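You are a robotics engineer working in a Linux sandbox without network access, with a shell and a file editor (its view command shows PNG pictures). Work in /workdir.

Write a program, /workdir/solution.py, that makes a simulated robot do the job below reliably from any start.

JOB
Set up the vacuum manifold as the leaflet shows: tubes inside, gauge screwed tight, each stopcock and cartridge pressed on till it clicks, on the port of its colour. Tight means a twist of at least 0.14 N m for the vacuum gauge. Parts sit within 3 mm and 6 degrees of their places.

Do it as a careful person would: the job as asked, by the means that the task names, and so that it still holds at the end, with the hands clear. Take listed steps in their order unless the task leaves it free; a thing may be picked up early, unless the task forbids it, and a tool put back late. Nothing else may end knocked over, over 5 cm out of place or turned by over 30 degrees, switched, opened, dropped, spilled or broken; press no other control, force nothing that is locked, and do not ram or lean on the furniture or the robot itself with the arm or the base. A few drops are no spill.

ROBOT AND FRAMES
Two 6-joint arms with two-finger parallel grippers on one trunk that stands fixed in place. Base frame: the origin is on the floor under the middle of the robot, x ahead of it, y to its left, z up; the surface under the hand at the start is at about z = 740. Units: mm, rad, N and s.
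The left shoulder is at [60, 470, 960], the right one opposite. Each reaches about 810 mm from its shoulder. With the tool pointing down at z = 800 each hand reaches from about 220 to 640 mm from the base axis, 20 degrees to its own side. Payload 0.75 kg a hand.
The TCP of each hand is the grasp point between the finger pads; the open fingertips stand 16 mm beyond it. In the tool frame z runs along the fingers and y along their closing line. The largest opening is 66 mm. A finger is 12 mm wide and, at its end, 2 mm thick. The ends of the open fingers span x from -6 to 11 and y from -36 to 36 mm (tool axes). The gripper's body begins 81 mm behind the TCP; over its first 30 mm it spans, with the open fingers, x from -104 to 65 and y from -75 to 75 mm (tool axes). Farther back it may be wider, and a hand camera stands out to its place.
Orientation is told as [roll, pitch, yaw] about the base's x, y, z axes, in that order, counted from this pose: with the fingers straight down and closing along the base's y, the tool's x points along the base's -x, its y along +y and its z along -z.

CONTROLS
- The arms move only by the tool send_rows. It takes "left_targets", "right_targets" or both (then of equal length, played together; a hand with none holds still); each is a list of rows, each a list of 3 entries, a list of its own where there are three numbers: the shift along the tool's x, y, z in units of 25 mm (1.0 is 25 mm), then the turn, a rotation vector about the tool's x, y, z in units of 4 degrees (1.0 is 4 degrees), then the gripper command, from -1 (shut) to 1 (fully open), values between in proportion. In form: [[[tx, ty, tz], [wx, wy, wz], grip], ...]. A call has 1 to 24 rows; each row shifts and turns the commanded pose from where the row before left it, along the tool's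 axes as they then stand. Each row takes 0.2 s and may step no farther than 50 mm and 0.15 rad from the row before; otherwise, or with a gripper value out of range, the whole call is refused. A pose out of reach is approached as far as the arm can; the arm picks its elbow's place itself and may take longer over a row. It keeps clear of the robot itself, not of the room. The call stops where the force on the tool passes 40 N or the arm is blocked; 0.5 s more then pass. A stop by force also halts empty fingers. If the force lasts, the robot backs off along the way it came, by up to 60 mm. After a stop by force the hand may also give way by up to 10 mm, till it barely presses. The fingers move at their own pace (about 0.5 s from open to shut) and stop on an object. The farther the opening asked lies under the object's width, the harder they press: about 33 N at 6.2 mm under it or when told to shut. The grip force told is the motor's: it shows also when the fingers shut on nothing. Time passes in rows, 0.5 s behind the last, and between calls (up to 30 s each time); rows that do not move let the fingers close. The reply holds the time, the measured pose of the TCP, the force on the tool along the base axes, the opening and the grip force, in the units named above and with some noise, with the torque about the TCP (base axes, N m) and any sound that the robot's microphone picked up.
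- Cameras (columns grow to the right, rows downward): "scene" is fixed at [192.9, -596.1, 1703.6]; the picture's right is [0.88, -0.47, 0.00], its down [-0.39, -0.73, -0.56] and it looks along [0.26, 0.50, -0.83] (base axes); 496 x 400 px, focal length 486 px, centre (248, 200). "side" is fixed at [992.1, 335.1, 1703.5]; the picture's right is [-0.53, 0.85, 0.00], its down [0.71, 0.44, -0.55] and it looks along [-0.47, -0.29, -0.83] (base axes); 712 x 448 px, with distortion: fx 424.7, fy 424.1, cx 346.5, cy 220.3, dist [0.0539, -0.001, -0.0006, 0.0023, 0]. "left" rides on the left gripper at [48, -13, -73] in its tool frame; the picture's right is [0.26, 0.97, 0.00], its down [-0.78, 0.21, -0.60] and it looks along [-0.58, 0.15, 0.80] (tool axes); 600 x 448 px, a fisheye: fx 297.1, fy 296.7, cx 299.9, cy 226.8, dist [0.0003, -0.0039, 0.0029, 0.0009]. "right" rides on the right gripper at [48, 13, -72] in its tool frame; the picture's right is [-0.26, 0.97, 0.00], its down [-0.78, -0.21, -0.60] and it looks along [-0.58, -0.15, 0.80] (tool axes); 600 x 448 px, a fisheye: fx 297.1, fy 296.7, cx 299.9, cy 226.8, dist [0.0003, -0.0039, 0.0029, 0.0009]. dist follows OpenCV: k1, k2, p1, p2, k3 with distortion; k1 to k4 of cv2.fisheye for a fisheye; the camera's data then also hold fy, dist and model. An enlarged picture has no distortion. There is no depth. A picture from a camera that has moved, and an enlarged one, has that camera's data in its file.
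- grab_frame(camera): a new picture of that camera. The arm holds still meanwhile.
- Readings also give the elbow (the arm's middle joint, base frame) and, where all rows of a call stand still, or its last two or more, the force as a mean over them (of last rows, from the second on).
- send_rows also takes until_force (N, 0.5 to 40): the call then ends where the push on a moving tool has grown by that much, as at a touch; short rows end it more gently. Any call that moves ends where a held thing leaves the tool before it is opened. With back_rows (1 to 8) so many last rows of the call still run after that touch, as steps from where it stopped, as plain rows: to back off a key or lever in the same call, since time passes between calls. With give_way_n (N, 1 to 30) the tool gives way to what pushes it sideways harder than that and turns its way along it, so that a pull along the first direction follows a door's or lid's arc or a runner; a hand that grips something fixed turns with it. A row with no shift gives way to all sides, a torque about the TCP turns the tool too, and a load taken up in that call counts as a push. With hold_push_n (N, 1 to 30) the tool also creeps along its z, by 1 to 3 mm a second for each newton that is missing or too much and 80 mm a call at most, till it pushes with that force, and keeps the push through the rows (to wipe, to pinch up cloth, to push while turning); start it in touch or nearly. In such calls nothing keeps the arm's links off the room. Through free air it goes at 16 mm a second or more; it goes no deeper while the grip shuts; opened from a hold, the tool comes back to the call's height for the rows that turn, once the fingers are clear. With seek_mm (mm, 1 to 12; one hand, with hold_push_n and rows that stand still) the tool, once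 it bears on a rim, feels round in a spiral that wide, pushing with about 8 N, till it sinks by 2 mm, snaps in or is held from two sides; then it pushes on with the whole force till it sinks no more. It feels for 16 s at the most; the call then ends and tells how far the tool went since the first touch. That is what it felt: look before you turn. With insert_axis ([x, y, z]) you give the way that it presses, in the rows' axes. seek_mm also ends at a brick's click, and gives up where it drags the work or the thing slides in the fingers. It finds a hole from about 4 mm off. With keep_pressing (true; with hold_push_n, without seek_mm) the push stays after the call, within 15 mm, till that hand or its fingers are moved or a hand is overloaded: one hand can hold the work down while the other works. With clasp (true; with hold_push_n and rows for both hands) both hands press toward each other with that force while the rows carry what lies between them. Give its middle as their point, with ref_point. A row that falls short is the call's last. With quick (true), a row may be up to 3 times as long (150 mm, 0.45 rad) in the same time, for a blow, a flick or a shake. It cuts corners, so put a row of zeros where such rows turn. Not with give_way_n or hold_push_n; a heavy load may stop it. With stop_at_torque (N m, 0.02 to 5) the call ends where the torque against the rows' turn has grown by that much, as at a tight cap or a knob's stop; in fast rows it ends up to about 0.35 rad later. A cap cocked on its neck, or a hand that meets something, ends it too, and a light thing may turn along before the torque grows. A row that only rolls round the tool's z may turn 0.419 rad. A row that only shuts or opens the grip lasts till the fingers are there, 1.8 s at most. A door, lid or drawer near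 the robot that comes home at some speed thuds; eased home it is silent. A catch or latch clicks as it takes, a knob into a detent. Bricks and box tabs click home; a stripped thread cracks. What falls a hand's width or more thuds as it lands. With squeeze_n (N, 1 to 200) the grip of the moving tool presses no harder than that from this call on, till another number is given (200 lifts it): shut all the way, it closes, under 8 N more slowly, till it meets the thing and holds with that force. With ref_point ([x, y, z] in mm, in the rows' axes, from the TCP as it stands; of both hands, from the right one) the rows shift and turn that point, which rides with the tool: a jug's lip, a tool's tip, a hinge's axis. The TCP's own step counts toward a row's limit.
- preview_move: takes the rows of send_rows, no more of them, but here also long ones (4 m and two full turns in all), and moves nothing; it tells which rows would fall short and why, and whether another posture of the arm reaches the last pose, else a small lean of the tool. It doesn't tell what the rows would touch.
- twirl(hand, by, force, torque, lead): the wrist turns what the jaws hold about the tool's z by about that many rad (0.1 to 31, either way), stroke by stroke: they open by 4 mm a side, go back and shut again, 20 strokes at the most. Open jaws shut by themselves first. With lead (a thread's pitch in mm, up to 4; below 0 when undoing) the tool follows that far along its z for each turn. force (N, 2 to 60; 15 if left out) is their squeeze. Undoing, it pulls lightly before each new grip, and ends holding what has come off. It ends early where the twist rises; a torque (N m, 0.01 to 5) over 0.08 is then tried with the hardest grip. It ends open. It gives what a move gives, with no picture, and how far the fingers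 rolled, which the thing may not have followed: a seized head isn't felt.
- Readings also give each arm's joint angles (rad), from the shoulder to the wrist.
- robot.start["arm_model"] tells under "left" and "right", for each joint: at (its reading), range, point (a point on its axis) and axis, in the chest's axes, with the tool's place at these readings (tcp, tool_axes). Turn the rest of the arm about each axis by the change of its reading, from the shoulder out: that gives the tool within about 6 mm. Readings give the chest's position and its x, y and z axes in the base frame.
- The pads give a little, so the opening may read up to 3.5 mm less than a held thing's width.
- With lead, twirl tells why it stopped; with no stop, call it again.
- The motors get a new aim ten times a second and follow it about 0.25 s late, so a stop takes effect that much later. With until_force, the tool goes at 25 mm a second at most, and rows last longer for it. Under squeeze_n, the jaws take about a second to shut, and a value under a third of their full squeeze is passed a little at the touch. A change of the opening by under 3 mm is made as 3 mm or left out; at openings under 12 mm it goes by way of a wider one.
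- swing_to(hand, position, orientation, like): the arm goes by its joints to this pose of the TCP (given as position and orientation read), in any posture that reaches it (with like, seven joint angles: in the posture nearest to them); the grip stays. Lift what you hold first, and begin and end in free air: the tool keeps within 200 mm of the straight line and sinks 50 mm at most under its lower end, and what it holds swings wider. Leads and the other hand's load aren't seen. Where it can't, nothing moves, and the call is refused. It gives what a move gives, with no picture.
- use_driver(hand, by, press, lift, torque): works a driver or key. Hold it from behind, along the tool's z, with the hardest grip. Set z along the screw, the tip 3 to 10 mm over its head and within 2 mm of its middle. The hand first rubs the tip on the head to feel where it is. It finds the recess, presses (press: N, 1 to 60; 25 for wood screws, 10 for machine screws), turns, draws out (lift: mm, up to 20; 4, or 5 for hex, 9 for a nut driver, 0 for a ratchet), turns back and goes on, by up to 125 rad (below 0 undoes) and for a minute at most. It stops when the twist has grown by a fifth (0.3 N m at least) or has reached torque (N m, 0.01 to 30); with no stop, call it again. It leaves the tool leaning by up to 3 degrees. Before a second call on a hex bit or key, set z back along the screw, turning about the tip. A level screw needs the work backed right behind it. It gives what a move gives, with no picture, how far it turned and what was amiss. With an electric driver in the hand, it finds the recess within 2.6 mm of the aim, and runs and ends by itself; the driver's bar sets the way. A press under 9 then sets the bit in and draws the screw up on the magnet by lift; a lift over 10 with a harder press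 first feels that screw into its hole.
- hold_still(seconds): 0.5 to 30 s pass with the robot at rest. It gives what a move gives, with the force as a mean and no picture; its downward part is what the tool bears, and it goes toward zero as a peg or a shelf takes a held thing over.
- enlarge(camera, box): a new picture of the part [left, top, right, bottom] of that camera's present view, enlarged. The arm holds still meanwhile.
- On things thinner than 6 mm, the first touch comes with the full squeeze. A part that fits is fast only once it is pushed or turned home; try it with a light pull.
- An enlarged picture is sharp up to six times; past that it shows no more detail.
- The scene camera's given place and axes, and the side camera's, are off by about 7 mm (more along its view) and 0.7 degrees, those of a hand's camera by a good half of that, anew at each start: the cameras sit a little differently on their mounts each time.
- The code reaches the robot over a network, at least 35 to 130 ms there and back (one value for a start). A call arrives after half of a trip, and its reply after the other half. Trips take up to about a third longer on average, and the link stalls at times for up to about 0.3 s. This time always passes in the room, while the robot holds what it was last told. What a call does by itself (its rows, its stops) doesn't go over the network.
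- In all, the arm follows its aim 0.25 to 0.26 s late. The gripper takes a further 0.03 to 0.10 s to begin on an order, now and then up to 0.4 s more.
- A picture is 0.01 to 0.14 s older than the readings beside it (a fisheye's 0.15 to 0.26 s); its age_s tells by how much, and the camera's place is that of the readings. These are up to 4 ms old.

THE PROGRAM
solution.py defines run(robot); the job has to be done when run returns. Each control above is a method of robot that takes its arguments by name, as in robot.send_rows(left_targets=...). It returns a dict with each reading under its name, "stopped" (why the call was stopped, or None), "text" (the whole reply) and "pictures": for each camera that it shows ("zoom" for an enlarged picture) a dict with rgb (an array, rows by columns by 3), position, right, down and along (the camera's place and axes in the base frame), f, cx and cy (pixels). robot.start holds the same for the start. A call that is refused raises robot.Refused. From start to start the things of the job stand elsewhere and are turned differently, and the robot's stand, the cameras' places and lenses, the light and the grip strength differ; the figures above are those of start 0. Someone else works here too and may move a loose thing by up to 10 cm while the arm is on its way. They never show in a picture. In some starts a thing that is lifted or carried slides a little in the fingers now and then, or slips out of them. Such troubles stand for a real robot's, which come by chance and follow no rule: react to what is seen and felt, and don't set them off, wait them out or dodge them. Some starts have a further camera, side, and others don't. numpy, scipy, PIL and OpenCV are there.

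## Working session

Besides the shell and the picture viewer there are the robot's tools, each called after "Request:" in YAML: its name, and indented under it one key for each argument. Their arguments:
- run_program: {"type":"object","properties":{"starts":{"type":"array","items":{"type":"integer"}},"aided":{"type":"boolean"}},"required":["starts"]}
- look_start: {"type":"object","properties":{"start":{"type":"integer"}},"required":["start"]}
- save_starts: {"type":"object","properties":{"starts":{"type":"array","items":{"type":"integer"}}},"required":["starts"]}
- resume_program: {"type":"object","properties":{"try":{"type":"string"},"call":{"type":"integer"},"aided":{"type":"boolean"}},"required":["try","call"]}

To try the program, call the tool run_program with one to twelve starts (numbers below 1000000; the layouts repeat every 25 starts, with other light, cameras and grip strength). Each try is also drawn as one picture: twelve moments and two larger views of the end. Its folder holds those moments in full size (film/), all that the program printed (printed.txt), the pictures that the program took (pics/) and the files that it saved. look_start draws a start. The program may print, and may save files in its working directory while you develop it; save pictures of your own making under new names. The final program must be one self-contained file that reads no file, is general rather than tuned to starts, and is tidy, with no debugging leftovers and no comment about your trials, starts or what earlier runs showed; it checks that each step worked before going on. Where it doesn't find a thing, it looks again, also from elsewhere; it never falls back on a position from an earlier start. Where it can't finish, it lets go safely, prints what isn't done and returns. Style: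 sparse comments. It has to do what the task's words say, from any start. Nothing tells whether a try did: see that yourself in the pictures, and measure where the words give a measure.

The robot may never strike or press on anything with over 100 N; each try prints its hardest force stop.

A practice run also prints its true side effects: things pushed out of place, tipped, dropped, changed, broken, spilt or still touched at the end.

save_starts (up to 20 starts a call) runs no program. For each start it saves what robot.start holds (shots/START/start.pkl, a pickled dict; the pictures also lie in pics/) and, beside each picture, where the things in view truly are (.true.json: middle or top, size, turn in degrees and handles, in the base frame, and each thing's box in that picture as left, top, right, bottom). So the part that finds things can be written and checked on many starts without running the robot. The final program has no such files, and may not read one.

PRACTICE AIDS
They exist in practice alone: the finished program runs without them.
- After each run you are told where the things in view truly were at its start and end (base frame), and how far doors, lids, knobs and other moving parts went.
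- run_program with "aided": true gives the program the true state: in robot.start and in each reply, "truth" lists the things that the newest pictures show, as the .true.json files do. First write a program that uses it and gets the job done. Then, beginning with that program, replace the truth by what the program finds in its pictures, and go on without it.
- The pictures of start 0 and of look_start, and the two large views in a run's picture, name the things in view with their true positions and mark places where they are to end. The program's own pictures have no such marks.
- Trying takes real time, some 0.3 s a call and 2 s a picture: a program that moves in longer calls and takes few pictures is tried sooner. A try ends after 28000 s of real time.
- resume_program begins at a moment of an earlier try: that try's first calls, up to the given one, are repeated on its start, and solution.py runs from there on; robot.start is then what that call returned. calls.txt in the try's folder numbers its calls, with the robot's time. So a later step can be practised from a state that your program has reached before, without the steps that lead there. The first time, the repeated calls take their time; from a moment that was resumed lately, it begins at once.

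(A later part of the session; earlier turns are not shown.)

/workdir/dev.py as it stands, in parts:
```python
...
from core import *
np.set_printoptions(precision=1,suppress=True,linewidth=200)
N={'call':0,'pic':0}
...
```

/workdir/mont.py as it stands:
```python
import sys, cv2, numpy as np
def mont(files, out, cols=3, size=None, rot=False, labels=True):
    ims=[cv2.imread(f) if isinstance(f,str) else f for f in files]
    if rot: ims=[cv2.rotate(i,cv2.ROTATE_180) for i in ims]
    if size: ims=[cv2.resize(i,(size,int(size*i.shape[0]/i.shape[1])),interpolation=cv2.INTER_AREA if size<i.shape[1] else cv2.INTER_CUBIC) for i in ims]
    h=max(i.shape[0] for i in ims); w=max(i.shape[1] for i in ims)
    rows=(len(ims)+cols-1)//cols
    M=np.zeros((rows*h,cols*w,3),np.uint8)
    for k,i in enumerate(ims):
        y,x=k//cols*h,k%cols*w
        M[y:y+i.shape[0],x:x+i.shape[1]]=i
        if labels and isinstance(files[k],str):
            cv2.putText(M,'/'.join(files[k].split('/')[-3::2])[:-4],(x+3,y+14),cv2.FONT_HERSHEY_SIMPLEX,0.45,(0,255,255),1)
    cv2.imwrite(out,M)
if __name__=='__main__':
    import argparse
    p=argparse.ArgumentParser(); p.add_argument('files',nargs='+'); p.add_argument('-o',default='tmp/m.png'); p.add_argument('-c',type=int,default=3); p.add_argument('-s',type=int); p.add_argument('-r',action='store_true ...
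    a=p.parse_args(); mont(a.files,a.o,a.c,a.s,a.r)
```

```bash
cd /workdir && cut -c1-230 runs/011_start0/printed.txt
```

```text
[4] travel left [355.1 287.9 988.4] miss [-0.5  0.4 -0.8] 0.4 deg gap 65.9 str 415 q5 1.33 bias [ 0.1 -0.9  0.1  0.  -1.4 -0.5]
[5] lens left True 0.99 [ 47.2 -12.8 -73. ] [-31.  -24.   72.3] 0.2s
[6] travel left [355.  286.7 986.8] miss [0.7 0.1 1.2] 0.3 deg gap 65.9 str 416 q5 1.33 bias [ 0.1 -0.9  0.1  0.  -1.4 -0.5]
[7] hunt left tube carrier (array([409.4, 356.8, 736.1]), np.float64(-120.1), 'lean 0.2', '0.93 0.88') all 0.93/0.88 0.65/1.00 0.58/0.91 0.53/0.96 0.54/1.00 0.68/0.85 0.62/0.97 0.51/1.00 0.5s
[7] hunt left lid (array([625.9, 353.3, 741.9]), np.float64(-90.0), 'lean 0.6', '0.76 0.99') all 0.76/0.99 0.56/0.79 0.66/0.99 0.49/0.81 0.46/0.93 0.55/0.74 0.38/1.00 0.42/0.99 0.7s
[7] hunt left tank None all 0.32/0.95 0.40/0.64 0.32/0.95 0.27/0.63 0.30/0.86 0.39/0.90 0.24/0.86 0.32/0.87 0.4s
[8] travel left [535.  306.7 986.8] miss [ 0.6 -0.3  0.6] 0.2 deg gap 65.9 str 549 q5 1.55 bias [-0.1 -1.7  2.3  0.  -2.5  0.4]
[9] hunt left tank None all 0.38/0.68 0.41/0.67 0.19/0.81 0.28/0.74 0.40/0.66 0.27/0.95 0.35/0.63 0.29/0.74 0.4s
[10] travel left [415.   66.7 986.8] miss [-0.8  0.4  1.3] 0.3 deg gap 65.9 str 582 q5 1.67 bias [ 0.4  0.4 -0.1  0.  -1.7  2.1]
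[11] hunt left tank (array([463.8,  65.6, 741.6]), np.float64(-69.9), 'lean 0.3', '0.93 0.78') all 0.93/0.78 0.70/0.70 0.39/1.00 0.50/1.00 0.49/0.91 0.48/1.00 0.35/0.99 0.55/0.66 0.4s
[12] travel left [370.9 347.6 931.6] miss [ 0.1 -1.4  1.7] 0.5 deg gap 65.9 str 374 q5 1.12 bias [ 1.7  2.1 -0.1  0.  -0.8  2.5]
[13] measure left tube carrier (array([408.3, 355.8, 739.3]), np.float64(-119.3), 'lean 0.0') sc 0.93 sh 0.88 n 254 d [-0.1 -1.4  0. ] [-0.1 -0.   0.1] 0.0s
[14] travel left [585.7 349.4 931.6] miss [ 0.7  0.7 -0.7] 0.3 deg gap 65.9 str 565 q5 1.49 bias [ 0.9  2.5 -1.6  0.   1.7  0.8]
[15] measure left lid (array([625.4, 363.1, 740.5]), np.float64(-88.2), 'lean 0.2') sc 0.93 sh 0.96 n 472 d [-5.3  1.4  1. ] [-0.2 -0.  -0. ] 1.0s
[16] travel left [427.5  60.3 931.6] miss [ 0.1 -0.5 -0.1] 0.2 deg gap 65.9 str 576 q5 1.56 bias [ 1.1  0.3  2.3  0.  -1.3  1.4]
[17] measure left tank (array([467.3,  66.7, 740.4]), np.float64(-68.1), 'lean 0.3') sc 0.92 sh 0.70 n 216 d [0.4 0.6 0.4] [ 0.1  0.3 -0. ] 0.0s
[18] travel left [330.1 423.3 989.8] miss [-0.1  0.8  1.7] 0.6 deg gap 65.9 str 356 q5 1.30 bias [-0.9  3.2  1.7  0.  -0.4 -1.4]
[19] travel right [ 356.5 -286.9  985.7] miss [ 0.7  0.  -1.1] 0.3 deg gap 65.9 str 415 q5 1.32 bias [ 0.5 -2.1  1.3  0.   0.   0.6]
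[20] lens right True 0.99 [ 50.1  14.8 -78.1] [-25.7 -33.4 100.8] 0.1s
[21] travel right [ 357.9 -284.6  981.4] miss [0.6 0.3 0.6] 0.1 deg gap 65.9 str 417 q5 1.32 bias [ 0.8 -2.1  1.3  0.   0.   1. ]
[22] hunt right stopcock rack (array([ 358.7, -214.6,  735.5]), np.float64(-100.0), 'lean 0.2', '0.78 1.00') all 0.78/1.00 0.63/1.00 0.65/1.00 0.60/1.00 0.38/1.00 0.63/1.00 0.58/1.00 0.53/1.00 0.9s
[22] hunt right cartridge rack (array([ 557. , -212.7,  737.2]), np.float64(-91.0), 'lean 1.2', '0.85 0.59') all 0.85/0.59 0.41/0.95 0.67/0.78 0.38/0.93 0.55/0.98 0.38/1.00 0.33/0.98 0.21/0.97 0.8s
[22] hunt right tube rack (array([ 655. , -350.3,  705.1]), np.float64(-107.9), 'lean 3.9', '0.58 0.98') all 0.37/0.99 0.39/0.92 0.25/0.85 0.34/0.97 0.21/0.96 0.39/0.98 0.34/0.92 0.58/0.98 0.9s
[23] travel right [ 332.4 -205.9  926.2] miss [-0.5 -0.1 -0.2] 0.3 deg gap 65.9 str 415 q5 1.16 bias [ 0.2 -0.8 -0.7  0.7  2.3 -0.6]
[24] measure right stopcock rack (array([ 362.1, -213. ,  740.7]), np.float64(-98.8), 'lean 0.1') sc 0.96 sh 0.99 n 376 d [ 0.8 -3.1  2.6] [ 1.  -0.5 -0.1] 0.1s
[25] travel right [ 526.5 -200.2  926.2] miss [-0.3 -1.   1.1] 0.2 deg gap 65.9 str 565 q5 1.51 bias [ 0.8 -0.2 -0.7  0.3  0.8  0.9]
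[26] measure right cartridge rack (array([ 562.8, -205.6,  740.6]), np.float64(-89.5), 'lean 0.1') sc 0.89 sh 0.95 n 460 d [-1.6 -0.1  0.7] [-0.2 -0.1 -0.1] 0.1s
[27] travel right [ 575.5 -327.7  915.2] miss [-0.4 -0.1 -1.1] 0.2 deg gap 65.9 str 519 q5 1.13 bias [ 0.8 -0.8 -0.8  0.2  0.4  0.6]
[28] measure right tube rack FAIL sc 0.46 sh 0.74 n 190 d [-2.4 20.3 -5. ] [-1.5 -0.8  0.5] 2.6s
[29] hunt right tube rack (array([ 668.4, -338.5,  739.7]), np.float64(-104.0), 'lean 0.4', '0.67 0.72') all 0.67/0.72 0.54/0.85 0.54/0.30 0.60/0.65 0.65/0.72 0.42/0.87 0.33/0.41 0.46/0.65 0.7s
[30] travel right [369.9  40.3 897.3] miss [-0.4  1.4  1.9] 0.3 deg gap 65.9 str 549 q5 1.08 bias [ 0.4 -0.5  0.9 -0.5 -0.   0.4]
[31] measure right tank (array([466.5,  67.7, 740.6]), np.float64(-68.4), 'lean 0.3') sc 0.78 sh 0.58 n 153 d [2.7 4.2 1.8] [ 0.5 -0.  -0.7] 1.4s
[33] travel right [ 330.1 -422.7  989.8] miss [-0.8 -0.1  2.3] 0.3 deg gap 65.9 str 359 q5 1.33 bias [ 0.3  2.3  0.9 -0.6 -1.   0.2]
[33] calib left [-0.1  0.1 -0.2  0.2  0.1 -0.5] [-0.4  0.6 -1.7] [ 0.3  0.1 -1.3]
[33] calib right [ 0.3  0.  -0.3 -0.1 -0.8 -0.5] [ 1.2 -0.9  0.2] [ 0.4 -0.1 -1.4]
[33] thing tank [466.4  67.5 740.4 -68.3 740. ]
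[33] thing tube carrier [ 408.2  357.1  739.3 -118.4  740. ]
[33] thing lid [625.  362.5 740.4 -88.3 740. ]
[33] thing stopcock rack [ 360.4 -209.4  740.4  -97.8  740. ]
[33] thing cartridge rack [ 560.5 -201.9  740.4  -88.9  740. ]
[33] thing tube rack [ 667.7 -335.1  739.7 -103.7  740. ]
[33] checkpoint prepare
```

```bash
cd /workdir && sed -i "s|^def log(\*a).*|def log(*a): print(f\"[{N['call']}]\",*a,file=open('log.txt','a'),flush=True)|" dev.py && sed -i "s/np.set_printoptions(precision=1,suppress=True,linewidth=200)/np.set_printoptions(precision=1,suppress=True,linewidth=200,legacy='1.25')/" dev.py && cd runs/011_start0/ov && ls && python3 ../../../mont.py 022_hunt_tube_rack.jpg 028_tube_rack.jpg 029_hunt_tube_rack.jpg 024_stopcock_rack.jpg 026_cartridge_rack.jpg 031_tank.jpg -o ../../../tmp/a.png -c 3
```

```text
005_lens.jpg
007_hunt_lid.jpg
007_hunt_tank.jpg
007_hunt_tube_carrier.jpg
009_hunt_tank.jpg
011_hunt_tank.jpg
013_tube_carrier.jpg
015_lid.jpg
017_tank.jpg
020_lens.jpg
022_hunt_cartridge_rack.jpg
022_hunt_stopcock_rack.jpg
022_hunt_tube_rack.jpg
024_stopcock_rack.jpg
026_cartridge_rack.jpg
028_tube_rack.jpg
029_hunt_tube_rack.jpg
031_tank.jpg
```

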